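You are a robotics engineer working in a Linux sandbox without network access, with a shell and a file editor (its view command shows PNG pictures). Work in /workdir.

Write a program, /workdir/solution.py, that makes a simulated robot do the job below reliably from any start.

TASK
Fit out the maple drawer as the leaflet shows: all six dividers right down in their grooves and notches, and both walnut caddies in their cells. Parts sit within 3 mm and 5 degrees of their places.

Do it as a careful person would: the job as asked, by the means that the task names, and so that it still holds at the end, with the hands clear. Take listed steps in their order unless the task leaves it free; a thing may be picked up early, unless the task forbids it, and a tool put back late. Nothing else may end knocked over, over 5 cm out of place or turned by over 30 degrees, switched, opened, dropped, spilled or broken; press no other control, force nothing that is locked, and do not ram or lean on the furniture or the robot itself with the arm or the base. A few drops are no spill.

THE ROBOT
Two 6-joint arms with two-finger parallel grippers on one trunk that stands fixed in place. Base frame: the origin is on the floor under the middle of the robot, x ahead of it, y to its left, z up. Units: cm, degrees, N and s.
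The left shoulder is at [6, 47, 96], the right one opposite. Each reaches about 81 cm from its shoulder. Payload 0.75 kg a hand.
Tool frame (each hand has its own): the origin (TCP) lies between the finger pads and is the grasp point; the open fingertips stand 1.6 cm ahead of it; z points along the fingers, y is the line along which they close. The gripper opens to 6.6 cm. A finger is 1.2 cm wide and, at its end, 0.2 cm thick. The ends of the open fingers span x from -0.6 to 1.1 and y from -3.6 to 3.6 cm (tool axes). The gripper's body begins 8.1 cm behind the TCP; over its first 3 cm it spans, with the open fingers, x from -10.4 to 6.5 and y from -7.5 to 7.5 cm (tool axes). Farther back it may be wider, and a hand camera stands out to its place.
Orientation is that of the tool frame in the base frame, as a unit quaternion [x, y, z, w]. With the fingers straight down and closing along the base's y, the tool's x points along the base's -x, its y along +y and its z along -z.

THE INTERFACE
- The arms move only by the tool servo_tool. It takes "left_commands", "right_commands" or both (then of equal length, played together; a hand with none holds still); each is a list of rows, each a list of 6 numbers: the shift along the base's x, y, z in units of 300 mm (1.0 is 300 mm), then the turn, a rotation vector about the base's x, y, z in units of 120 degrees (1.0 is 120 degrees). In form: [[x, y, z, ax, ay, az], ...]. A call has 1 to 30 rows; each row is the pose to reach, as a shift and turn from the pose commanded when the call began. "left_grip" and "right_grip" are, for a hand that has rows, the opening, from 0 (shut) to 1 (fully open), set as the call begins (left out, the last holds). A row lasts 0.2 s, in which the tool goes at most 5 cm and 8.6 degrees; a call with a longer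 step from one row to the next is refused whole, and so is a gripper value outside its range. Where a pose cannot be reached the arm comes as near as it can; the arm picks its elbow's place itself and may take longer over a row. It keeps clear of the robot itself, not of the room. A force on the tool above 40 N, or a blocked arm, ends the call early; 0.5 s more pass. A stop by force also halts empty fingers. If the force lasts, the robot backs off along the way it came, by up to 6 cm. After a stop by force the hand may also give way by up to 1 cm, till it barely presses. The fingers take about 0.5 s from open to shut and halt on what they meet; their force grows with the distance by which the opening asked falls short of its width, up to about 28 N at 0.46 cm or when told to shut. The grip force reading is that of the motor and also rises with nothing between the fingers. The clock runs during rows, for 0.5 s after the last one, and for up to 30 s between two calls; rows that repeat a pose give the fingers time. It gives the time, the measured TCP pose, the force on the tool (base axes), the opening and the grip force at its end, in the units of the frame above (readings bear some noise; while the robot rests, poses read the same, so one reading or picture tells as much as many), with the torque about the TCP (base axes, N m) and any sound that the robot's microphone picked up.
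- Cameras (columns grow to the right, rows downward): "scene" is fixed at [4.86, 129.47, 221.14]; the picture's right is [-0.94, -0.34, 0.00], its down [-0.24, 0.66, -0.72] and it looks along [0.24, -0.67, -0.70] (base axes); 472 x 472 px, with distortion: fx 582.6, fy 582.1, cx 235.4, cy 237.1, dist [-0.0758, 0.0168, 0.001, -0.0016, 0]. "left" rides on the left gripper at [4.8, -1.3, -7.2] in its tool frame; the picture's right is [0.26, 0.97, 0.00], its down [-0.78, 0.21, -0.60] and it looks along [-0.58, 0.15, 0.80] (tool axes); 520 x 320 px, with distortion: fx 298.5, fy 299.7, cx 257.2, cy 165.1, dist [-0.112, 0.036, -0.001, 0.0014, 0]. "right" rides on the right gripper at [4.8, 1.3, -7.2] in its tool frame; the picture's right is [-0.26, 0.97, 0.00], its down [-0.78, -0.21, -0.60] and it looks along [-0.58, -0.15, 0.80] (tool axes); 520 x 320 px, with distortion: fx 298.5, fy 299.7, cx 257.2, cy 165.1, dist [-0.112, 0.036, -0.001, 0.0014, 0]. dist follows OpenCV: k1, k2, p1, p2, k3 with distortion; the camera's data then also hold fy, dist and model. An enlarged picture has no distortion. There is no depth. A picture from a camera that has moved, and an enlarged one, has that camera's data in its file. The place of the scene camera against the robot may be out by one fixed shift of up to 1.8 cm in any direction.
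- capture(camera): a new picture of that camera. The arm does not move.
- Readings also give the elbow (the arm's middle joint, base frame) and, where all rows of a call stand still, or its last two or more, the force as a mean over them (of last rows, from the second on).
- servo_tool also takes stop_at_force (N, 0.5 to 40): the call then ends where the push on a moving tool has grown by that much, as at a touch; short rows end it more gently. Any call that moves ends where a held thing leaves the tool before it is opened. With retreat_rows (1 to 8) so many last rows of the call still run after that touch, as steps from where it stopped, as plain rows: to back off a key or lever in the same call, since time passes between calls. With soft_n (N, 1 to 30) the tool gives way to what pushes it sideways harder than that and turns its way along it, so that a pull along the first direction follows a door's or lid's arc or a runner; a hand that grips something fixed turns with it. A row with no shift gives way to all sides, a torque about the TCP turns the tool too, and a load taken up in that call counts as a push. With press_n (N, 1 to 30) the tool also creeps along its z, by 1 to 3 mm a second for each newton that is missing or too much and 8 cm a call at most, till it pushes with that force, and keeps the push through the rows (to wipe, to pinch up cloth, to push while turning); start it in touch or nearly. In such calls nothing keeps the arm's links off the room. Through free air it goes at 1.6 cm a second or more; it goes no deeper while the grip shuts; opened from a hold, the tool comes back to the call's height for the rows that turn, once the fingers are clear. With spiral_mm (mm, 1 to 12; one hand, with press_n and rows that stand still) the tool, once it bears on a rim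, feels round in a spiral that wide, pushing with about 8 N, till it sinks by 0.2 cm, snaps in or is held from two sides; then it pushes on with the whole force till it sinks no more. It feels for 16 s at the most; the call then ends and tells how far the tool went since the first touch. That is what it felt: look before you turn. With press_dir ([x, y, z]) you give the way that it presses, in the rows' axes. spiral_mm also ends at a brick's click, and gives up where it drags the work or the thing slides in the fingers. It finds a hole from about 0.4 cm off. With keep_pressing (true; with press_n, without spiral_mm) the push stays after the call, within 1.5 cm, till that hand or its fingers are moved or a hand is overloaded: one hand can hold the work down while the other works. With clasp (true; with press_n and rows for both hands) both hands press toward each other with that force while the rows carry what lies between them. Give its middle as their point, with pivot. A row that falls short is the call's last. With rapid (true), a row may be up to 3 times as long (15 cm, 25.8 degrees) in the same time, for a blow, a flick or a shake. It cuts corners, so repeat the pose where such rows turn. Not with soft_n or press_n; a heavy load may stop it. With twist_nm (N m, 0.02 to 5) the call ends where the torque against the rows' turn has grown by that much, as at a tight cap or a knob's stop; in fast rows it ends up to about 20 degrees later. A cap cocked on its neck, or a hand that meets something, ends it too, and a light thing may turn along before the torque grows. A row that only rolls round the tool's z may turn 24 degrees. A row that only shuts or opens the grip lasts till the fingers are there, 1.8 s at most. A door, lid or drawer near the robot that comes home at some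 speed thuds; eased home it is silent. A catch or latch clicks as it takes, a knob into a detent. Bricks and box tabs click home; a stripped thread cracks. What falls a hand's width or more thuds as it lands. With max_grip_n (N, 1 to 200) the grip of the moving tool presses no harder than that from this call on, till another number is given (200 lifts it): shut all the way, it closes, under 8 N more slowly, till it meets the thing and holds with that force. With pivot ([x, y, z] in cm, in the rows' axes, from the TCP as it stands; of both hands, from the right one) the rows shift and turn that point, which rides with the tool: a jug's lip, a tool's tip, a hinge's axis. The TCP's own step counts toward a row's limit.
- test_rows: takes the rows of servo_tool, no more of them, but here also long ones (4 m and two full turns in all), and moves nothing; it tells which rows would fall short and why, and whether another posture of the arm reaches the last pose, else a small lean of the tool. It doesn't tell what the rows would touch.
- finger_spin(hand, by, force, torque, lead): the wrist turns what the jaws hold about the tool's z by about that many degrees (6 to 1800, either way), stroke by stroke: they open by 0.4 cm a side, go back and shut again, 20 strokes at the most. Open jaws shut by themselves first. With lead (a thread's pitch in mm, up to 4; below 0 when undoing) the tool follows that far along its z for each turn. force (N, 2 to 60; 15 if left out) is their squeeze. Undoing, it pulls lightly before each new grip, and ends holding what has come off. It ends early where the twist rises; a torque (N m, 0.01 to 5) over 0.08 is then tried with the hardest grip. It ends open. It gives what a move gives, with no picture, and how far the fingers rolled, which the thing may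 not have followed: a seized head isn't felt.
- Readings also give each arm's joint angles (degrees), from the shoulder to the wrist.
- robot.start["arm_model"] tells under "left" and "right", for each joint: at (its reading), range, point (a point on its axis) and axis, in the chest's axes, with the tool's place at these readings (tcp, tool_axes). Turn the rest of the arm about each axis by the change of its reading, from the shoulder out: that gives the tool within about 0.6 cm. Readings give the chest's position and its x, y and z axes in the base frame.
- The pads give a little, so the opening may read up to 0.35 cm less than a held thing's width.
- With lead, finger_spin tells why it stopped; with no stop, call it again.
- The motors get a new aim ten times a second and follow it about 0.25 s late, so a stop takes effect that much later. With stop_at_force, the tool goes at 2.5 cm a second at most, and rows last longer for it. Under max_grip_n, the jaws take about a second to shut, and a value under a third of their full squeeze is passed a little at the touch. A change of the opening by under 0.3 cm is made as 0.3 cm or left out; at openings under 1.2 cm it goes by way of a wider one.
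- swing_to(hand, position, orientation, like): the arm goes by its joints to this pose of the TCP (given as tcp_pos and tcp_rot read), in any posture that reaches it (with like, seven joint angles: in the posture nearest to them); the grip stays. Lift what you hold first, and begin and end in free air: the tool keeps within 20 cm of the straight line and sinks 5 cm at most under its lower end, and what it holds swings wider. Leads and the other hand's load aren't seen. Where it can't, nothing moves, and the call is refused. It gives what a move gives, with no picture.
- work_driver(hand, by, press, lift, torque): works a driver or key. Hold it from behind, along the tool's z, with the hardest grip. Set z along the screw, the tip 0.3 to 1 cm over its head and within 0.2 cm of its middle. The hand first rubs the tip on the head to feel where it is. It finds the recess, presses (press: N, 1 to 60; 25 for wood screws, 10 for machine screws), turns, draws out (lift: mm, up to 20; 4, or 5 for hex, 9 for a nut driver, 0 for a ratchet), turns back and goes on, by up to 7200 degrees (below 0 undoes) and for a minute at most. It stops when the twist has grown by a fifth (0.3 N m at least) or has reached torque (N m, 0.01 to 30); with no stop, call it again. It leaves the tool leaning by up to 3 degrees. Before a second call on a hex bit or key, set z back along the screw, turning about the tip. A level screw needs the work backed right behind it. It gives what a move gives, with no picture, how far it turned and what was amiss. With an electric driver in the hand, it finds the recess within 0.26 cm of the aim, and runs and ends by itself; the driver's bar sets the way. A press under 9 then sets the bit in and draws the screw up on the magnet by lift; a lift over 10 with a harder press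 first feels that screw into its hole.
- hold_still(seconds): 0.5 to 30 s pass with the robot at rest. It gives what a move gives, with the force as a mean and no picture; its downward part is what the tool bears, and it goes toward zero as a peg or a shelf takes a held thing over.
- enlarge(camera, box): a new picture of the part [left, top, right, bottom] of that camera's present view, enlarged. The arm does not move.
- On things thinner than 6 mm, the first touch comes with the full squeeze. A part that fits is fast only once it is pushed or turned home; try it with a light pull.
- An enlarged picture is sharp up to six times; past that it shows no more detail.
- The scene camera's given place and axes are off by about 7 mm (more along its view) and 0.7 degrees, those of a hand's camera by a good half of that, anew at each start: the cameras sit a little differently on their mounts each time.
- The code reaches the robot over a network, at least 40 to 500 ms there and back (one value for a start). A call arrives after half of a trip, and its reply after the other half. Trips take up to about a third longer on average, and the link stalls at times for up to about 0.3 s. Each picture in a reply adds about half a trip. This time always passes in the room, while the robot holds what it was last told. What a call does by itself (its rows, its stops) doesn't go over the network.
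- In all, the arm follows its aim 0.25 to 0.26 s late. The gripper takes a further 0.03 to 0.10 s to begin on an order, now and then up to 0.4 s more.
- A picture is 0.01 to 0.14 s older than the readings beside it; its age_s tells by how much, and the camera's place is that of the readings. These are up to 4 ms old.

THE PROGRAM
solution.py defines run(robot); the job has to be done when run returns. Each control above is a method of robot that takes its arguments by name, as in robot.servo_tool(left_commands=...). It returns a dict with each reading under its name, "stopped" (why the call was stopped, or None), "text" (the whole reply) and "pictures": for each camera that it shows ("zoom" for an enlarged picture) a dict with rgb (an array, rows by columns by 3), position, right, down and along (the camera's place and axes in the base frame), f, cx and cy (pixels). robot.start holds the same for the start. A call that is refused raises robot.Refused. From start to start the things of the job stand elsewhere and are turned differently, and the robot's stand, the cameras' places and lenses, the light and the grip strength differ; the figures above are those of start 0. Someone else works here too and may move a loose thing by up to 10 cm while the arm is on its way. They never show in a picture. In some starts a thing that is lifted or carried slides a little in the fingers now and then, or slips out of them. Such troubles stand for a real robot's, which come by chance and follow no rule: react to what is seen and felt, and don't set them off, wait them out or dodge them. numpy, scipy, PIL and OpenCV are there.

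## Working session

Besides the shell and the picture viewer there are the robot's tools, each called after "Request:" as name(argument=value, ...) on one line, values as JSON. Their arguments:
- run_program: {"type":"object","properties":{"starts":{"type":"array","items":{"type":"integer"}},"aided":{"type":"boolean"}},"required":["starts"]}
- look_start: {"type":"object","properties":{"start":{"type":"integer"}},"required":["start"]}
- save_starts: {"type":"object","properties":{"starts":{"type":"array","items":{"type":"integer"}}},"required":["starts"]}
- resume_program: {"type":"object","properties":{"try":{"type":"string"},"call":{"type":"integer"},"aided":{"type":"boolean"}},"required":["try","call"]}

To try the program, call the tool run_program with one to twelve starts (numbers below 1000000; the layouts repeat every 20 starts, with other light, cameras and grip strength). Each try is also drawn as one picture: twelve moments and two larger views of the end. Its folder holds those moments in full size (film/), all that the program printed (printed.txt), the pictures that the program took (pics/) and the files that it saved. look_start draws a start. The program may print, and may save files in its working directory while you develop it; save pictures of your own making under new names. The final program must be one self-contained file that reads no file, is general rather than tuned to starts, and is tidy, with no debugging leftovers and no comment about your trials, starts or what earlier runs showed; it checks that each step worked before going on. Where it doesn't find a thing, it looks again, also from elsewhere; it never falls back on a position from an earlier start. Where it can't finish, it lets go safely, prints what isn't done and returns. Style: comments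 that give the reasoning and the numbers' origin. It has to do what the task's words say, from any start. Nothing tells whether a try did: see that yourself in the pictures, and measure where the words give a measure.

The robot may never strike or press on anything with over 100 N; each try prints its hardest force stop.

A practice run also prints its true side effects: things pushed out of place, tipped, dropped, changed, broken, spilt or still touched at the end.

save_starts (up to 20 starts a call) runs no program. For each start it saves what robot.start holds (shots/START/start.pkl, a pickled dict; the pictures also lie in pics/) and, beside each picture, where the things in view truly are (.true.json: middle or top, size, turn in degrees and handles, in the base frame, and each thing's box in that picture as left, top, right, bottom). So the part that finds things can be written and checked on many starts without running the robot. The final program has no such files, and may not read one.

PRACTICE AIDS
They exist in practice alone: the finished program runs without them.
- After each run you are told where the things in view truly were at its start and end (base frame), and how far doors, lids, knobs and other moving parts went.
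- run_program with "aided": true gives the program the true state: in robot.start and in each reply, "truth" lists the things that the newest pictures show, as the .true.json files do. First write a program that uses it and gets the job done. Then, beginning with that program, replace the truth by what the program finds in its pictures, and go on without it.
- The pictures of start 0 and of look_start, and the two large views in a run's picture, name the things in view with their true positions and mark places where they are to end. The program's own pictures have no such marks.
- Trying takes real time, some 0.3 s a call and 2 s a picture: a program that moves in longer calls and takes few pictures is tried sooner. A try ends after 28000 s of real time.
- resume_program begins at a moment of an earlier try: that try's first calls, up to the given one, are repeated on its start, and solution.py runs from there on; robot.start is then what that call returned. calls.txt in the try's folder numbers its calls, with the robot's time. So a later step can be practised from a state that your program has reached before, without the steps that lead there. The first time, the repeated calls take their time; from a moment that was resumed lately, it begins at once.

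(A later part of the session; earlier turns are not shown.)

Request:
run_program(starts=[52,58,112,118,120,113,114,115,116,117,121,131], aided=true)

```text
start 52: the program ran to its end; ended at 1333 s after 531 calls; force stops 0; side effects: none; picture: runs/024_start52/film.png
truly, at the start (base frame, cm): four-notch divider middle [51.5, 21.0, 77.7], turned 0.0 degrees; long two-notch divider middle [51.5, 26.5, 77.7], turned 0.0 degrees; cross divider middle [51.5, -24.0, 77.7], turned 0.0 degrees; short divider middle [51.5, -35.0, 77.7], turned 0.0 degrees; walnut caddy middle [46.9, 44.1, 77.7], turned 120.0 degrees; cross divider middle [51.5, -29.5, 77.7], turned 0.0 degrees; short divider middle [51.5, -40.5, 77.7], turned 0.0 degrees; walnut caddy middle [58.2, 39.0, 78.0], turned -34.0 degrees; maple drawer middle [51.5, -1.5, 78.4], turned -90.0 degrees; drawer kit board middle [51.5, -1.5, 75.2], turned -90.0 degrees
truly, at the end (base frame, cm): four-notch divider middle [47.4, -1.5, 78.3], turned -90.0 degrees; long two-notch divider middle [57.6, -1.6, 78.3], turned -90.0 degrees; cross divider middle [51.5, 3.6, 78.3], turned 0.0 degrees; short divider middle [43.9, 8.7, 78.3], turned 0.0 degrees; walnut caddy middle [44.6, 48.6, 76.8], turned 119.0 degrees; cross divider middle [51.5, -6.6, 78.3], turned 0.0 degrees; short divider middle [43.9, -11.7, 78.3], turned 0.0 degrees; walnut caddy middle [57.5, 39.0, 78.0], turned -37.0 degrees
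While practising: drop of two-notch divider at 0.17 call 66
Trying again: the two-notch divider has left the fingers.
While practising: drop of short divider at 0.35 call 339
Trying again: the short divider has left the fingers.
Trying again: no hand gets at the caddy.
Trying again: no hand gets at the caddy.
Trying again: no hand gets at the caddy.
Trying again: no hand gets at the caddy.
Trying again: no hand gets at the caddy.
Trying again: no hand gets at the caddy.
Trying again: no hand gets at the caddy.
Giving up: the caddy could not be put in its place.
Not in place: caddy, caddy.
real 2934 cpu 462 calls 531

start 58: the program ran to its end; ended at 1227 s after 743 calls; force stops 0; side effects: none; picture: runs/024_start58/film.png
truly, at the start (base frame, cm): four-notch divider middle [51.5, 21.0, 77.7], turned 0.0 degrees; long two-notch divider middle [51.5, 26.5, 77.7], turned 0.0 degrees; cross divider middle [51.5, -24.0, 77.7], turned 0.0 degrees; short divider middle [51.5, -35.0, 77.7], turned 0.0 degrees; walnut caddy middle [42.8, 35.7, 78.0], turned 60.0 degrees; cross divider middle [51.5, -29.5, 77.7], turned 0.0 degrees; short divider middle [51.5, -40.5, 77.7], turned 0.0 degrees; walnut caddy middle [60.3, 40.0, 78.0], turned 38.0 degrees; maple drawer middle [51.5, -1.5, 78.4], turned -90.0 degrees; drawer kit board middle [51.5, -1.5, 75.2], turned -90.0 degrees
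truly, at the end (base frame, cm): four-notch divider middle [47.4, -1.4, 78.3], turned -90.0 degrees; long two-notch divider middle [57.5, -1.5, 78.3], turned -90.0 degrees; cross divider middle [51.4, 3.6, 78.3], turned 0.0 degrees; short divider middle [43.9, 8.7, 78.3], turned 0.0 degrees; walnut caddy middle [60.8, 8.8, 78.6], turned -90.0 degrees; cross divider middle [51.5, -6.5, 78.3], turned 0.0 degrees; short divider middle [43.9, -11.7, 78.3], turned 0.0 degrees; walnut caddy middle [60.9, -11.8, 78.6], turned -90.0 degrees
While practising: drop of two-notch divider at 0.66 call 67
Trying again: the two-notch divider has left the fingers.
Trying again: the four-notch divider has left the fingers.
Trying again: the short divider does not go down.
While practising: drop of short divider at 0.6 call 514
Trying again: the short divider has left the fingers.
The drawer is fitted out.
real 2864 cpu 238 calls 743

start 112: the program ran to its end; ended at 1246 s after 688 calls; force stops 0; side effects: none; picture: runs/024_start112/film.png
truly, at the start (base frame, cm): four-notch divider middle [51.5, 21.0, 77.7], turned 0.0 degrees; long two-notch divider middle [51.5, 26.5, 77.7], turned 0.0 degrees; cross divider middle [51.5, -24.0, 77.7], turned 0.0 degrees; short divider middle [51.5, -35.0, 77.7], turned 0.0 degrees; walnut caddy middle [46.9, 44.1, 77.7], turned 120.0 degrees; cross divider middle [51.5, -29.5, 77.7], turned 0.0 degrees; short divider middle [51.5, -40.5, 77.7], turned 0.0 degrees; walnut caddy middle [58.2, 39.0, 78.0], turned -34.0 degrees; maple drawer middle [51.5, -1.5, 78.4], turned -90.0 degrees; drawer kit board middle [51.5, -1.5, 75.2], turned -90.0 degrees
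truly, at the end (base frame, cm): four-notch divider middle [47.4, -1.5, 78.3], turned -90.0 degrees; long two-notch divider middle [57.6, -1.5, 78.3], turned -90.0 degrees; cross divider middle [51.5, 3.6, 78.3], turned 0.0 degrees; short divider middle [44.0, 8.7, 78.3], turned 0.0 degrees; walnut caddy middle [60.9, -11.8, 78.6], turned -91.0 degrees; cross divider middle [51.5, -6.6, 78.3], turned 0.0 degrees; short divider middle [43.9, -11.6, 78.3], turned 0.0 degrees; walnut caddy middle [61.0, 8.8, 78.6], turned -91.0 degrees
While practising: drop of two-notch divider at 0.91 call 70
Trying again: the two-notch divider has left the fingers.
While practising: drop of cross divider at 0.54 call 280
Trying again: the cross divider has left the fingers.
While practising: drop of short divider at 0.01 call 451
Trying again: the short divider has left the fingers.
Trying again: the caddy has left the fingers.
The drawer is fitted out.
real 2767 cpu 269 calls 688

start 118: the program ran to its end; ended at 1183 s after 608 calls; force stops 0; side effects: none; picture: runs/024_start118/film.png
truly, at the start (base frame, cm): four-notch divider middle [51.5, 21.0, 77.7], turned 0.0 degrees; long two-notch divider middle [51.5, 26.5, 77.7], turned 0.0 degrees; cross divider middle [51.5, -24.0, 77.7], turned 0.0 degrees; short divider middle [51.5, -35.0, 77.7], turned 0.0 degrees; walnut caddy middle [42.8, 35.7, 78.0], turned 60.0 degrees; cross divider middle [51.5, -29.5, 77.7], turned 0.0 degrees; short divider middle [51.5, -40.5, 77.7], turned 0.0 degrees; walnut caddy middle [60.3, 40.0, 78.0], turned 38.0 degrees; maple drawer middle [51.5, -1.5, 78.4], turned -90.0 degrees; drawer kit board middle [51.5, -1.5, 75.2], turned -90.0 degrees
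truly, at the end (base frame, cm): four-notch divider middle [47.4, -1.4, 78.3], turned -90.0 degrees; long two-notch divider middle [57.5, -1.4, 78.3], turned -90.0 degrees; cross divider middle [51.5, 3.6, 78.3], turned 0.0 degrees; walnut caddy middle [60.7, -11.8, 78.6], turned 90.0 degrees; cross divider middle [51.5, -6.5, 78.3], turned 0.0 degrees; short divider middle [43.9, -11.7, 78.3], turned 0.0 degrees; walnut caddy middle [60.8, 9.0, 78.6], turned 90.0 degrees
While practising: drop of cross divider at 0.23 call 255
Trying again: the cross divider has left the fingers.
While practising: drop of caddy at 0.76 call 461
Trying again: the caddy has left the fingers.
While practising: drop of caddy at 0.98 call 527
Trying again: the caddy has left the fingers.
The drawer is fitted out.
real 2575 cpu 207 calls 608

start 120: the program ran to its end; ended at 1362 s after 692 calls; force stops 0; side effects: none; picture: runs/024_start120/film.png
truly, at the start (base frame, cm): four-notch divider middle [51.5, 21.0, 77.7], turned 0.0 degrees; long two-notch divider middle [51.5, 26.5, 77.7], turned 0.0 degrees; cross divider middle [51.5, -24.0, 77.7], turned 0.0 degrees; short divider middle [51.5, -35.0, 77.7], turned 0.0 degrees; walnut caddy middle [46.6, 38.0, 78.0], turned 57.0 degrees; cross divider middle [51.5, -29.5, 77.7], turned 0.0 degrees; short divider middle [51.5, -40.5, 77.7], turned 0.0 degrees; walnut caddy middle [62.0, 35.3, 78.0], turned -86.0 degrees; maple drawer middle [51.5, -1.5, 78.4], turned -90.0 degrees; drawer kit board middle [51.5, -1.5, 75.2], turned -90.0 degrees
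truly, at the end (base frame, cm): four-notch divider middle [47.4, -1.6, 78.3], turned -90.0 degrees; long two-notch divider middle [57.5, -1.6, 78.3], turned -90.0 degrees; cross divider middle [51.4, 3.5, 78.3], turned 0.0 degrees; short divider middle [43.9, 8.6, 78.3], turned 0.0 degrees; walnut caddy middle [60.9, 8.9, 78.6], turned -89.0 degrees; cross divider middle [51.5, -6.6, 78.3], turned 0.0 degrees; short divider middle [43.9, -11.8, 78.3], turned 0.0 degrees; walnut caddy middle [60.6, -11.9, 78.6], turned -90.0 degrees
While practising: drop of two-notch divider at 0.92 call 68
Trying again: the two-notch divider has left the fingers.
While practising: drop of short divider at 0.82 call 324
Trying again: the short divider has left the fingers.
Trying again: the caddy is held another way round.
While practising: drop of caddy at 0.18 call 533
Trying again: the caddy has left the fingers.
Trying again: the caddy is not where it was.
The drawer is fitted out.
real 2858 cpu 265 calls 692

start 113: the program ran to its end; ended at 984 s after 622 calls; force stops 0; side effects: none; picture: runs/024_start113/film.png
truly, at the start (base frame, cm): four-notch divider middle [36.5, 36.0, 77.7], turned 0.0 degrees; long two-notch divider middle [36.5, 41.5, 77.7], turned 0.0 degrees; cross divider middle [36.5, -9.0, 77.7], turned 0.0 degrees; short divider middle [36.5, -20.0, 77.7], turned 0.0 degrees; walnut caddy middle [31.0, 55.0, 78.0], turned 160.0 degrees; cross divider middle [36.5, -14.5, 77.7], turned 0.0 degrees; short divider middle [36.5, -25.5, 77.7], turned 0.0 degrees; walnut caddy middle [50.4, 51.8, 78.0], turned 28.0 degrees; maple drawer middle [36.5, 13.5, 78.4], turned -90.0 degrees; drawer kit board middle [36.5, 13.5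, 75.2], turned -90.0 degrees; drawer leaflet middle [64.1, 15.1, 87.3], turned -91.0 degrees
truly, at the end (base frame, cm): four-notch divider middle [32.4, 13.5, 78.3], turned -90.0 degrees; long two-notch divider middle [42.6, 13.5, 78.3], turned -90.0 degrees; cross divider middle [36.5, 18.6, 78.3], turned 0.0 degrees; short divider middle [28.9, 23.7, 78.3], turned 0.0 degrees; walnut caddy middle [46.0, 23.8, 78.6], turned 90.0 degrees; cross divider middle [36.5, 8.4, 78.3], turned 0.0 degrees; short divider middle [29.0, 3.3, 78.3], turned 0.0 degrees; walnut caddy middle [45.8, 3.1, 78.6], turned 90.0 degrees; purple t-shirt middle [53.7, -45.8, 78.4], its own corners (two of the hem, then the upper outer ends) [[54.5, -55.2, 74.3], [51.9, -44.8, 74.2], [66.6, -53.9, 75.2], [47.8, -52.7, 74.1]], the middle of its top edge [56.9, -34.8, 74.5], 12% lying open; polishing cloth middle [54.9, 67.5, 76.6], its own corners [[60.7, 75.1, 74.4], [56.5, 65.5, 74.2], [45.4, 74.9, 74.4], [65.0, 62.7, 75.1]], 21% lying open
While practising: drop of cross divider at 0 call 177
Trying again: the cross divider has left the fingers.
While practising: drop of short divider at 0.27 call 408
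Trying again: the short divider has left the fingers.
Trying again: the caddy is not where it was.
The drawer is fitted out.
real 2280 cpu 165 calls 622

start 114: the program ran to its end; ended at 1056 s after 619 calls; force stops 0; side effects: none; picture: runs/024_start114/film.png
truly, at the start (base frame, cm): four-notch divider middle [36.5, 31.0, 77.7], turned 0.0 degrees; long two-notch divider middle [36.5, 36.5, 77.7], turned 0.0 degrees; cross divider middle [36.5, -14.0, 77.7], turned 0.0 degrees; short divider middle [36.5, -25.0, 77.7], turned 0.0 degrees; walnut caddy middle [32.7, 51.5, 78.0], turned -29.0 degrees; cross divider middle [36.5, -19.5, 77.7], turned 0.0 degrees; short divider middle [36.5, -30.5, 77.7], turned 0.0 degrees; walnut caddy middle [48.5, 45.2, 78.0], turned 22.0 degrees; maple drawer middle [36.5, 8.5, 78.4], turned -90.0 degrees; drawer kit board middle [36.5, 8.5, 75.2], turned -90.0 degrees; drawer leaflet middle [66.4, 18.9, 87.3], turned -90.0 degrees
truly, at the end (base frame, cm): four-notch divider middle [32.4, 8.4, 78.3], turned -90.0 degrees; long two-notch divider middle [42.6, 8.4, 78.3], turned -90.0 degrees; cross divider middle [36.6, 13.5, 78.3], turned 0.0 degrees; short divider middle [28.9, 18.6, 78.3], turned 0.0 degrees; walnut caddy middle [46.0, 18.7, 78.6], turned -90.0 degrees; cross divider middle [36.5, 3.3, 78.3], turned 0.0 degrees; short divider middle [29.0, -1.7, 78.3], turned 0.0 degrees; walnut caddy middle [45.8, -1.9, 78.6], turned 90.0 degrees; purple t-shirt middle [53.7, -50.8, 78.4], its own corners (two of the hem, then the upper outer ends) [[54.5, -60.2, 74.3], [51.9, -49.8, 74.2], [66.6, -58.9, 75.2], [47.8, -57.7, 74.1]], the middle of its top edge [56.9, -39.8,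 74.5], 12% lying open; polishing cloth middle [54.9, 62.5, 76.6], its own corners [[60.7, 70.1, 74.4], [56.5, 60.5, 74.2], [45.4, 69.9, 74.4], [65.0, 57.7, 75.1]], 21% lying open
While practising: drop of four-notch divider at 0 call 120
Trying again: the four-notch divider has left the fingers.
While practising: drop of caddy at 0 call 546
Trying again: the caddy has left the fingers.
The drawer is fitted out.
real 2263 cpu 175 calls 619

start 115: the program ran to its end; ended at 1315 s after 758 calls; force stops 0; side effects: none; picture: runs/024_start115/film.png
truly, at the start (base frame, cm): four-notch divider middle [36.5, 21.0, 77.7], turned 0.0 degrees; long two-notch divider middle [36.5, 26.5, 77.7], turned 0.0 degrees; cross divider middle [36.5, -24.0, 77.7], turned 0.0 degrees; short divider middle [36.5, -35.0, 77.7], turned 0.0 degrees; walnut caddy middle [31.5, 42.2, 78.0], turned 12.0 degrees; cross divider middle [36.5, -29.5, 77.7], turned 0.0 degrees; short divider middle [36.5, -40.5, 77.7], turned 0.0 degrees; walnut caddy middle [47.7, 34.7, 78.0], turned -18.0 degrees; maple drawer middle [36.5, -1.5, 78.4], turned -90.0 degrees; drawer kit board middle [36.5, -1.5, 75.2], turned -90.0 degrees; drawer leaflet middle [67.7, -1.3, 87.3], turned -90.0 degrees
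truly, at the end (base frame, cm): four-notch divider middle [32.5, -1.6, 78.3], turned -90.0 degrees; long two-notch divider middle [42.6, -1.6, 78.3], turned 90.0 degrees; cross divider middle [36.6, 3.5, 78.3], turned 0.0 degrees; short divider middle [29.0, 8.6, 78.3], turned 0.0 degrees; walnut caddy middle [45.9, 8.8, 78.6], turned 89.0 degrees; cross divider middle [36.6, -6.7, 78.3], turned 0.0 degrees; short divider middle [28.9, -11.7, 78.3], turned 0.0 degrees; walnut caddy middle [46.0, -11.8, 78.6], turned 90.0 degrees; polishing cloth middle [54.9, 52.5, 76.6], its own corners [[60.7, 60.1, 74.4], [56.5, 50.5, 74.2], [45.4, 59.9, 74.4], [65.0, 47.7, 75.1]], 21% lying open; purple t-shirt middle [53.7, -60.8, 78.4], its own corners (two of the hem, then the upper outer ends) [[54.5, -70.2, 74.3], [51.9, -59.8, 74.2], [66.6, -68.9, 75.2], [47.8, -67.7, 74.1]], the middle of its top edge [56.9, -49.8, 74.5], 12% lying open
While practising: drop of two-notch divider at 0.56 call 71
Trying again: the two-notch divider has left the fingers.
Trying again: the four-notch divider is not where it was.
Trying again: the cross divider has left the fingers.
Trying again: the short divider has left the fingers.
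While practising: drop of caddy at 0.17 call 652
Trying again: the caddy has left the fingers.
Trying again: the caddy is not where it was.
The drawer is fitted out.
real 3011 cpu 331 calls 758

start 116: the program ran to its end; ended at 1071 s after 609 calls; force stops 0; side effects: none; picture: runs/024_start116/film.png
truly, at the start (base frame, cm): four-notch divider middle [41.5, 26.0, 77.7], turned 0.0 degrees; long two-notch divider middle [41.5, 31.5, 77.7], turned 0.0 degrees; cross divider middle [41.5, -19.0, 77.7], turned 0.0 degrees; short divider middle [41.5, -30.0, 77.7], turned 0.0 degrees; walnut caddy middle [33.2, 43.5, 78.0], turned -86.0 degrees; cross divider middle [41.5, -24.5, 77.7], turned 0.0 degrees; short divider middle [41.5, -35.5, 77.7], turned 0.0 degrees; walnut caddy middle [51.1, 40.4, 78.0], turned 100.0 degrees; maple drawer middle [41.5, 3.5, 78.4], turned -90.0 degrees; drawer kit board middle [41.5, 3.5, 75.2], turned -90.0 degrees
truly, at the end (base frame, cm): four-notch divider middle [37.4, 3.5, 78.3], turned -90.0 degrees; long two-notch divider middle [47.6, 3.4, 78.3], turned -90.0 degrees; cross divider middle [41.5, 8.6, 78.3], turned 0.0 degrees; short divider middle [34.0, 13.7, 78.3], turned 0.0 degrees; walnut caddy middle [50.7, 13.7, 78.6], turned -90.0 degrees; cross divider middle [41.5, -1.6, 78.3], turned 0.0 degrees; short divider middle [33.9, -6.7, 78.3], turned 0.0 degrees; walnut caddy middle [50.8, -6.9, 78.6], turned -90.0 degrees; purple t-shirt middle [58.7, -55.8, 78.4], its own corners (two of the hem, then the upper outer ends) [[59.5, -65.2, 74.3], [56.9, -54.8, 74.2], [71.6, -63.9, 75.2], [52.8, -62.7, 74.1]], the middle of its top edge [61.9, -44.8, 74.5], 12% lying open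; polishing cloth middle [59.9, 57.5, 76.6], its own corners [[65.7, 65.1, 74.4], [61.5, 55.5, 74.2], [50.4, 64.9, 74.4], [70.0, 52.7, 75.1]], 21% lying open
While practising: drop of two-notch divider at 0.88 call 69
Trying again: the two-notch divider has left the fingers.
While practising: drop of short divider at 0.48 call 403
Trying again: the short divider has left the fingers.
The drawer is fitted out.
real 2244 cpu 190 calls 609

start 117: the program ran to its end; ended at 2153 s after 622 calls; force stops 0; side effects: none; picture: runs/024_start117/film.png
truly, at the start (base frame, cm): four-notch divider middle [41.5, 36.0, 77.7], turned 0.0 degrees; long two-notch divider middle [41.5, 41.5, 77.7], turned 0.0 degrees; cross divider middle [41.5, -9.0, 77.7], turned 0.0 degrees; short divider middle [41.5, -20.0, 77.7], turned 0.0 degrees; walnut caddy middle [37.1, 57.4, 78.0], turned -34.0 degrees; cross divider middle [41.5, -14.5, 77.7], turned 0.0 degrees; short divider middle [41.5, -25.5, 77.7], turned 0.0 degrees; walnut caddy middle [53.1, 52.4, 78.0], turned -96.0 degrees; maple drawer middle [41.5, 13.5, 78.4], turned -90.0 degrees; drawer kit board middle [41.5, 13.5, 75.2], turned -90.0 degrees; drawer leaflet middle [71.8, 22.0, 87.3], turned -82.0 degrees
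truly, at the end (base frame, cm): four-notch divider middle [37.5, 13.6, 78.3], turned 90.0 degrees; long two-notch divider middle [47.7, 13.6, 78.3], turned -90.0 degrees; cross divider middle [51.2, -3.4, 78.3], turned 1.0 degrees; short divider middle [41.5, -20.0, 77.7], turned 0.0 degrees; walnut caddy middle [37.1, 57.4, 78.0], turned -34.0 degrees; cross divider middle [41.5, -14.5, 77.7], turned 0.0 degrees; short divider middle [41.5, -25.5, 77.7], turned 0.0 degrees; walnut caddy middle [53.1, 52.4, 78.0], turned -95.0 degrees; purple t-shirt middle [58.7, -45.8, 78.4], its own corners (two of the hem, then the upper outer ends) [[59.5, -55.2, 74.3], [56.9, -44.8, 74.2], [71.6, -53.9, 75.2], [52.8, -52.7, 74.1]], the middle of its top edge [61.9, -34.8, 74.5], 12% lying open
While practising: drop of four-notch divider at 0.45 call 120
Trying again: the four-notch divider has left the fingers.
While practising: drop of cross divider at 0.31 call 247
Trying again: the cross divider has left the fingers.
Trying again: a cross divider is nowhere to be seen.
Trying again: a cross divider is nowhere to be seen.
Giving up: the cross divider could not be put in its place.
Not in place: cross divider, cross divider, short divider, short divider, caddy, caddy.
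real 4967 cpu 1567 calls 622

start 121: the program ran to its end; ended at 1577 s after 805 calls; force stops 0; side effects: none; picture: runs/024_start121/film.png
truly, at the start (base frame, cm): four-notch divider middle [41.5, 21.0, 77.7], turned 0.0 degrees; long two-notch divider middle [41.5, 26.5, 77.7], turned 0.0 degrees; cross divider middle [41.5, -24.0, 77.7], turned 0.0 degrees; short divider middle [41.5, -35.0, 77.7], turned 0.0 degrees; walnut caddy middle [33.3, 36.6, 78.0], turned 150.0 degrees; cross divider middle [41.5, -29.5, 77.7], turned 0.0 degrees; short divider middle [41.5, -40.5, 77.7], turned 0.0 degrees; walnut caddy middle [57.2, 36.0, 78.0], turned -149.0 degrees; maple drawer middle [41.5, -1.5, 78.4], turned -90.0 degrees; drawer kit board middle [41.5, -1.5, 75.2], turned -90.0 degrees
truly, at the end (base frame, cm): four-notch divider middle [37.4, -1.5, 78.3], turned 90.0 degrees; long two-notch divider middle [47.6, -1.5, 78.3], turned -90.0 degrees; cross divider middle [41.5, 3.6, 78.3], turned 0.0 degrees; short divider middle [33.9, 8.7, 78.3], turned 0.0 degrees; walnut caddy middle [50.9, 8.9, 78.6], turned 90.0 degrees; cross divider middle [41.5, -6.6, 78.3], turned 0.0 degrees; short divider middle [33.9, -11.8, 78.3], turned 0.0 degrees; walnut caddy middle [50.9, -11.7, 78.6], turned 89.0 degrees; purple t-shirt middle [58.7, -60.8, 78.4], its own corners (two of the hem, then the upper outer ends) [[59.5, -70.2, 74.3], [56.9, -59.8, 74.2], [71.6, -68.9, 75.2], [52.8, -67.7, 74.1]], the middle of its top edge [61.9, -49.8, 74.5], 12% lying open; polishing cloth middle [59.9, 52.5, 76.6], its own corners [[65.7, 60.1, 74.4], [61.5, 50.5, 74.2], [50.4, 59.9, 74.4], [70.0, 47.7, 75.1]], 21% lying open
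While practising: drop of two-notch divider at 0.66 call 68
Trying again: the two-notch divider has left the fingers.
Trying again: the four-notch divider is not where it was.
While practising: drop of four-notch divider at 0 call 204
Trying again: the four-notch divider has left the fingers.
While practising: drop of cross divider at 0 call 308
Trying again: the cross divider has left the fingers.
Trying again: the caddy is not where it was.
While practising: drop of caddy at 0.81 call 718
Trying again: the caddy has left the fingers.
The drawer is fitted out.
real 3449 cpu 293 calls 805

start 131: the program ran to its end; ended at 1259 s after 597 calls; force stops 0; side effects: none; picture: runs/024_start131/film.png
truly, at the start (base frame, cm): four-notch divider middle [36.5, 16.0, 77.7], turned 0.0 degrees; long two-notch divider middle [36.5, 21.5, 77.7], turned 0.0 degrees; cross divider middle [36.5, -29.0, 77.7], turned 0.0 degrees; short divider middle [36.5, -40.0, 77.7], turned 0.0 degrees; walnut caddy middle [30.2, 33.9, 78.0], turned -71.0 degrees; cross divider middle [36.5, -34.5, 77.7], turned 0.0 degrees; short divider middle [36.5, -45.5, 77.7], turned 0.0 degrees; walnut caddy middle [41.9, 33.4, 78.0], turned 142.0 degrees; maple drawer middle [36.5, -6.5, 78.4], turned -90.0 degrees; drawer kit board middle [36.5, -6.5, 75.2], turned -90.0 degrees; drawer leaflet middle [70.1, -22.1, 87.3], turned -104.0 degrees
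truly, at the end (base frame, cm): four-notch divider middle [32.3, -6.5, 78.3], turned -90.0 degrees; long two-notch divider middle [42.6, -6.4, 78.3], turned 90.0 degrees; cross divider middle [36.5, -1.3, 78.3], turned 0.0 degrees; short divider middle [28.9, 3.7, 78.3], turned 0.0 degrees; walnut caddy middle [45.9, 3.9, 78.6], turned -90.0 degrees; cross divider middle [36.5, -11.5, 78.3], turned 0.0 degrees; short divider middle [28.9, -16.6, 78.3], turned 0.0 degrees; walnut caddy middle [45.8, -16.9, 78.6], turned -90.0 degrees; polishing cloth middle [54.9, 47.5, 76.6], its own corners [[60.7, 55.1, 74.4], [56.5, 45.5, 74.2], [45.4, 54.9, 74.4], [65.0, 42.7, 75.1]], 21% lying open; purple t-shirt middle [53.7, -65.8, 78.4], its own corners (two of the hem, then the upper outer ends) [[54.5, -75.2, 74.3], [51.9, -64.8, 74.2], [66.6, -73.9, 75.2], [47.8, -72.7, 74.1]], the middle of its top edge [56.9, -54.8, 74.5], 12% lying open
While practising: drop of short divider at 0.08 call 332
Trying again: the short divider has left the fingers.
Trying again: the fingers missed the short divider.
While practising: drop of caddy at 0.36 call 520
Trying again: the caddy has left the fingers.
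The drawer is fitted out.
real 2631 cpu 298 calls 597
```

```bash
cd /workdir; d=runs/024_start52; grep -v '^  look\|^   colour\|^@' $d/dbg.txt | (head -8; echo ...; tail -32) | cut -c1-200; echo; d=runs/024_start117; grep -v '^  look\|^   colour\|^@' $d/dbg.txt | grep -A45 'drop of cross' | cut -c1-170
```

```text
leaflet [ 34.08  10.37  -1.2   -0.     0.   -16.7 ] 3.610396767083027
   edges 87 3 of 3 [58.17 39.53 77.54] xyz [-0.36 -0.91 56.57] [-134.   87.  -44.  -36.  -52.   87.  -48.  -36.  -50.   86.  -41.  -38.  -51.   87.  -49.  -37.  -47.   86.   87.   86.   86.  -38.]
   truth [58.2, 39.0, 78.0] -34.0 0 [75.2, 80.8] rec 1 drawer [51.75 -1.08 75.22]
   edges 76 3 of 3 [46.78 44.47 77.31] xyz [-9.33  5.25 29.4 ] [-146.   76. -153.  -27. -138.   70. -154.  -27. -140.   75. -159.  -27. -141.   72. -155.  -28. -135.   73.   73.   73.   69.  -27.]
   truth [46.9, 44.1, 77.7] 120.0 11 [73.9, 81.5] rec 2 drawer [51.75 -1.08 75.22]
kit [51.75 -1.11 75.22 -0.    0.    0.01]
checkpoint 0 at call 57
two-notch divider cost 12.2 left [-9.44  0.    4.26] [ 0.64  0.   -0.77] 0.6 [6.1 0.  0.6] from [-0.02 28.   -0.02] daring 0.0 57
...
left at [ 0.47 -0.59  0.36 -0.17  0.02  0.11]
checkpoint 5 at call 432
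short divider cost 1.5 right [0.4 0.  4. ] [ 0.  0. -1.] 0.6 [ -7.6 -10.2   0.6] from [  0.01 -39.06   0.01] daring 0.0 432
   opening 0.53 [-0.09  0.58 -0.49  0.1   0.14 -0.07]
   flips [81. 47. 19. 42.]
   left at [ 0.39  0.16  0.29 -0.38  0.5   0.06]
checkpoint 6 at call 480
caddy cost 3.0 left [ 4.55 -1.04  3.47] [-0.14  0.4  -0.9 ] 0.0 [-7.21 43.61 -0.25] from [-4.59 45.07 -0.25] daring 0.0 480
   edges 69 3 of 3 [45.9  48.09 75.95] xyz [-0.12  1.38 28.56] [-141.   69.  -38.  -47.  -27.  -87.  -41.  -32.  -50.   69.  -63. -127.  -44. -106.  -90.  -61.  -57.   68.   68.  -46.  -36.  -83.]
   truth [44.6, 48.6, 76.8] 119.0 0 [74.0, 79.6] rec 6 drawer [52.07 -2.18 74.77]
Trying again: no hand gets at the caddy.
   edges 71 3 of 3 [46.13 47.96 75.8 ] xyz [-0.35  0.1  28.2 ] [ 71.  -2.  -8.  57. -77. -72. -46.  60. -69. -72. -51.  69. -48. -67. -53.  69. -46. -68. -55.  69.  69.  69.  60.  60.]
   truth [44.6, 48.6, 76.8] 119.0 0 [74.0, 79.6] rec 7 drawer [52.05 -2.4  74.76]
Trying again: no hand gets at the caddy.
   edges 75 3 of 3 [45.95 47.72 75.52] xyz [-0.06 -0.15 28.55] [  74.   -2.   -8.    7. -146. -112. -118.   74. -134. -104.  -62.   74. -213. -135.  -59.   74. -151. -140.  -61.   74.   75.   74.   75
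   truth [44.6, 48.6, 76.8] 119.0 0 [74.0, 79.6] rec 8 drawer [51.94 -2.55 74.75]
Trying again: no hand gets at the caddy.
   edges 70 3 of 3 [45.79 47.71 75.9 ] xyz [-0.56  2.5  26.84] [  62.   -2.   -8.   70. -102.  -91.  -80.   70.  -94. -102.  -98.   68. -101.  -60.  -86.   70.  -80.  -92.  -82.   70.   70.   69.   70
   truth [44.6, 48.6, 76.8] 119.0 0 [74.0, 79.6] rec 9 drawer [51.98 -2.62 74.74]
Trying again: no hand gets at the caddy.
   edges 63 3 of 3 [45.99 47.64 75.65] xyz [-0.52 -0.54 28.67] [ 59.  -1.  -8.  62. -24. -76. -34.  62. -51. -78. -49.  62. -27. -78. -46.  63. -24. -72. -44.  61.  61.  61.  62.  61.]
   truth [44.6, 48.6, 76.8] 119.0 0 [74.0, 79.6] rec 10 drawer [51.98 -2.64 74.74]
Trying again: no hand gets at the caddy.
   edges 79 3 of 3 [45.92 47.66 75.6 ] xyz [-0.17 -0.65 28.79] [ 75.  -2.  -8.  75. -22. -59. -56.  75. -25. -66. -60.  53. -73. -67. -50.  75. -19. -59. -49.  74.  74.  79.  74.  75.]
   truth [44.6, 48.6, 76.8] 119.0 0 [74.0, 79.6] rec 11 drawer [51.98 -2.68 74.73]
Trying again: no hand gets at the caddy.
   edges 85 3 of 3 [45.88 47.68 75.53] xyz [ 0.09 -0.63 28.97] [ 83.  -2.  -8.  62. -49. -58. -54.  71. -46. -57. -53.  54. -53. -62. -51.  62. -46. -58. -47.  84.  63.  62.  85.  62.]
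   truth [44.6, 48.6, 76.8] 119.0 0 [74.0, 79.6] rec 12 drawer [51.99 -2.67 74.72]
Trying again: no hand gets at the caddy.
Giving up: the caddy could not be put in its place.
Not in place: caddy, caddy.
real 2934 cpu 462 calls 531

While practising: drop of cross divider at 0.31 call 247
Trying again: the cross divider has left the fingers.
   edges -45 0 of 3 [41.   17.81 78.17] xyz [-0.1   0.29 -0.61] [-112.  -45.  -72.  -78.  -79.  -77. -679. -676. -675. -676. -503. -505. -504. -498. -569. -575. -576. -57
   truth [44.0, -3.6, 78.3] 1.0 0 [75.8, 80.8] rec 5 drawer [41.01 12.77 75.26]
   edges -56 0 of 4 [41.11 17.96 78.27] xyz [ 0.18  0.25 -0.84] [ -138.   -81. -1002. -1005. -1004.  -998.  -593.  -594.  -595.  -592.  -458.  -456.  -455.  -459. -1302. 
   truth [44.0, -3.6, 78.3] 1.0 0 [75.8, 80.8] rec 6 drawer [41.01 12.77 75.26]
   edges 1 1 of 5 [ 73.59 -17.15  86.94] xyz [ 82.44  24.6  -18.05] [-233.  -65.   -4.   -9.   -8.   -6. -148. -153. -152. -150.  -15.    1.   -1.  -23.   -4.   -6.  -35.
   truth [41.5, -14.5, 77.7] 0.0 0 [75.2, 80.2] rec 7 drawer [41.01 12.76 75.26]
   edges -34 0 of 6 [101.55 -33.74  76.23] xyz [31.54  4.56 83.85] [-245.  -72.  -35.  -60.  -57.  -36.  -37.  -57.  -43.  -35.  -34.  -58.  -42.  -36.  -34.  -55.  -41. 
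   truth [41.5, -14.5, 77.7] 0.0 0 [75.2, 80.2] rec 8 drawer [41.01 12.76 75.26]
   edges -76 0 of 6 [41.03 17.92 78.25] xyz [ 0.25 -0.4  -0.09] [-224.  -80. -864. -871. -871. -869. -350. -350. -352. -350. -397. -403. -404. -404. -617. -615. -618. -61
   truth [44.0, -3.6, 78.3] 1.0 0 [75.8, 80.8] rec 9 drawer [41.   12.76 75.26]
   edges -109 0 of 6 [40.95 17.93 78.25] xyz [ 0.31 -0.27 -0.06] [ -204.  -117. -1309. -1315. -1316. -1313.  -800.  -807.  -806.  -804.  -667.  -671.  -672.  -669. -1149.
   truth [44.0, -3.6, 78.3] 1.0 0 [75.8, 80.8] rec 10 drawer [41.   12.76 75.26]
   edges -110 0 of 6 [41.02 17.89 78.32] xyz [ 0.3   0.26 -0.25] [ -176.  -112. -1271. -1274. -1274. -1269.  -850.  -852.  -853.  -849.  -492.  -488.  -489.  -493. -1324.
   truth [44.0, -3.6, 78.3] 1.0 0 [75.8, 80.8] rec 11 drawer [41.   12.75 75.26]
   edges -1 1 of 6 [64.85 19.01 81.29] xyz [-49.95  19.15  39.24] [-157. -119.   -1.   -8.   -9.   -9.   -1.   -7.   -6.   -4.   -6.  -27.  -34.  -65.   -5.  -11.  -51.  
   truth [44.0, -3.6, 78.3] 1.0 0 [75.8, 80.8] rec 12 drawer [40.99 12.75 75.26]
   edges -2 0 of 6 [73.5  12.49 78.29] xyz [-27.47  -6.18  -4.43] [-119. -131.   -2.   -8.   -9.   -9.  -24.  -32.  -33.  -36.  -27.  -31.  -27.  -27.  -25.  -29.  -30.  
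   truth [44.0, -3.6, 78.3] 1.0 0 [75.8, 80.8] rec 13 drawer [40.98 12.74 75.26]
Trying again: a cross divider is nowhere to be seen.
   edges -38 0 of 3 [41.06 18.   78.13] xyz [-0.25  0.63  0.41] [-101.  -46.  -61.  -68.  -73.  -60.  -69.  -80.  -73.  -69.  -89.  -89.  -85.  -87.  -86.  -89.  -75.  -9
   truth [44.0, -3.6, 78.3] 1.0 0 [75.8, 80.8] rec 14 drawer [40.98 12.74 75.26]
   edges -1 0 of 4 [31.37 43.69 79.53] xyz [-47.09  -0.99  14.14] [-115.  -71.   -1.   -8.   -9.   -8. -498. -501. -501. -497. -176. -184. -184. -185. -533. -536. -536. -
   truth [44.0, -3.6, 78.3] 1.0 0 [75.8, 80.8] rec 15 drawer [40.99 12.73 75.26]
   edges -30 0 of 5 [98.49 -8.41 83.19] xyz [-41.62  18.51 -95.58] [-165.  -71.  -34.  -42.  -41.  -34.  -83.  -74.  -90.  -85.  -80.  -61.  -72.  -66.  -86.  -76.  -72. 
   truth [44.0, -3.6, 78.3] 1.0 0 [75.8, 80.8] rec 16 drawer [40.99 12.73 75.26]
   edges -12 1 of 6 [ 99.62 -33.2   77.66] xyz [-148.12    9.76   76.3 ] [-159.  -62.  -17.  -13.  -17.  -14.  -90. -103. -101. -105.  -92.  -94. -103. -105.  -81.  -80. 
   truth [41.5, -14.5, 77.7] 0.0 0 [75.2, 80.2] rec 17 drawer [40.99 12.73 75.26]
   edges -50 0 of 6 [100.25   8.95  87.64] xyz [166.81 -10.34 -61.73] [-155.  -52. -212. -215. -217. -215.  -64.  -61.  -52.  -68.  -65.  -62.  -68.  -54.  -60.  -65.  -6
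   truth [44.0, -3.6, 78.3] 1.0 0 [75.8, 80.8] rec 18 drawer [40.99 12.73 75.26]
   edges -10 0 of 6 [ 44.5  -16.36  81.8 ] xyz [-82.69   6.62  94.14] [-177.  -58.  -15.  -12.  -12.  -10.  -46.  -86.  -67.  -49. -125. -112. -120. -127. -115. -115. -13
   truth [41.5, -14.5, 77.7] 0.0 0 [75.2, 80.2] rec 19 drawer [40.99 12.73 75.25]
   edges -18 0 of 6 [ 35.21 -15.04  80.9 ] xyz [-97.67   4.41 -53.25] [-195.  -54.  -31.  -35.  -34.  -34. -356. -357. -358. -350.  -20.  -22.  -18.  -19. -329. -323. -32
   truth [41.5, -14.5, 77.7] 0.0 0 [75.2, 80.2] rec 20 drawer [40.98 12.73 75.25]
   edges 0 1 of 6 [36.45 -8.68 86.11] xyz [ 13.74 -13.31  -7.68] [-195.  -54. -350. -354. -351. -349.   -2.   -6.   -6.  -12.  -12.  -17.  -19.  -24.  -64.  -55.  -52.  -
   truth [41.5, -14.5, 77.7] 0.0 0 [75.2, 80.2] rec 21 drawer [40.98 12.74 75.25]
   edges 44 2 of 6 [43.34 -4.31 78.31] xyz [-0.05  0.31  0.76] [-158.  -52.   43.   26.   22.   29.   41.   23.   20.   25.   42.   25.   22.   28.   42.   24.   23.   27
   truth [44.0, -3.6, 78.3] 1.0 0 [75.8, 80.8] rec 22 drawer [40.98 12.73 75.25]
Trying again: a cross divider is nowhere to be seen.
   edges 65 3 of 3 [43.35 -4.32 78.32] xyz [0.15 0.12 0.76] [  64.  -22.   -0.   -9.   -9.   -9. -302. -310. -310. -301.   63.   37.   36.   42. -186. -306. -211. -194.  
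   truth [44.0, -3.6, 78.3] 1.0 0 [75.8, 80.8] rec 23 drawer [40.97 12.72 75.25]
cross divider cost 4.8 right [-14.65  -0.12   3.9 ] [ 0.    0.34 -0.94] 0.0 [  5.48 -16.96   0.57] from [  2.48 -17.02   0.57] daring 0.6 307
The right arm: stopped in row 15 (right hand): the force on the tool changed by as much as was asked; the commanded pose now lies on the row's line, as far along as the t
   edges 71 3 of 3 [43.29 -4.35 78.33] xyz [0.54 0.   0.66] [71. 13.  0. -2.  1. 25.  6.  1.  1. -4. -9. -9. -6. 26. 13. 14.  5. 71. 25. 28. 11. 10.]
   truth [44.0, -3.6, 78.3] 1.0 0 [75.8, 80.8] rec 24 drawer [40.98 12.72 75.27]
```

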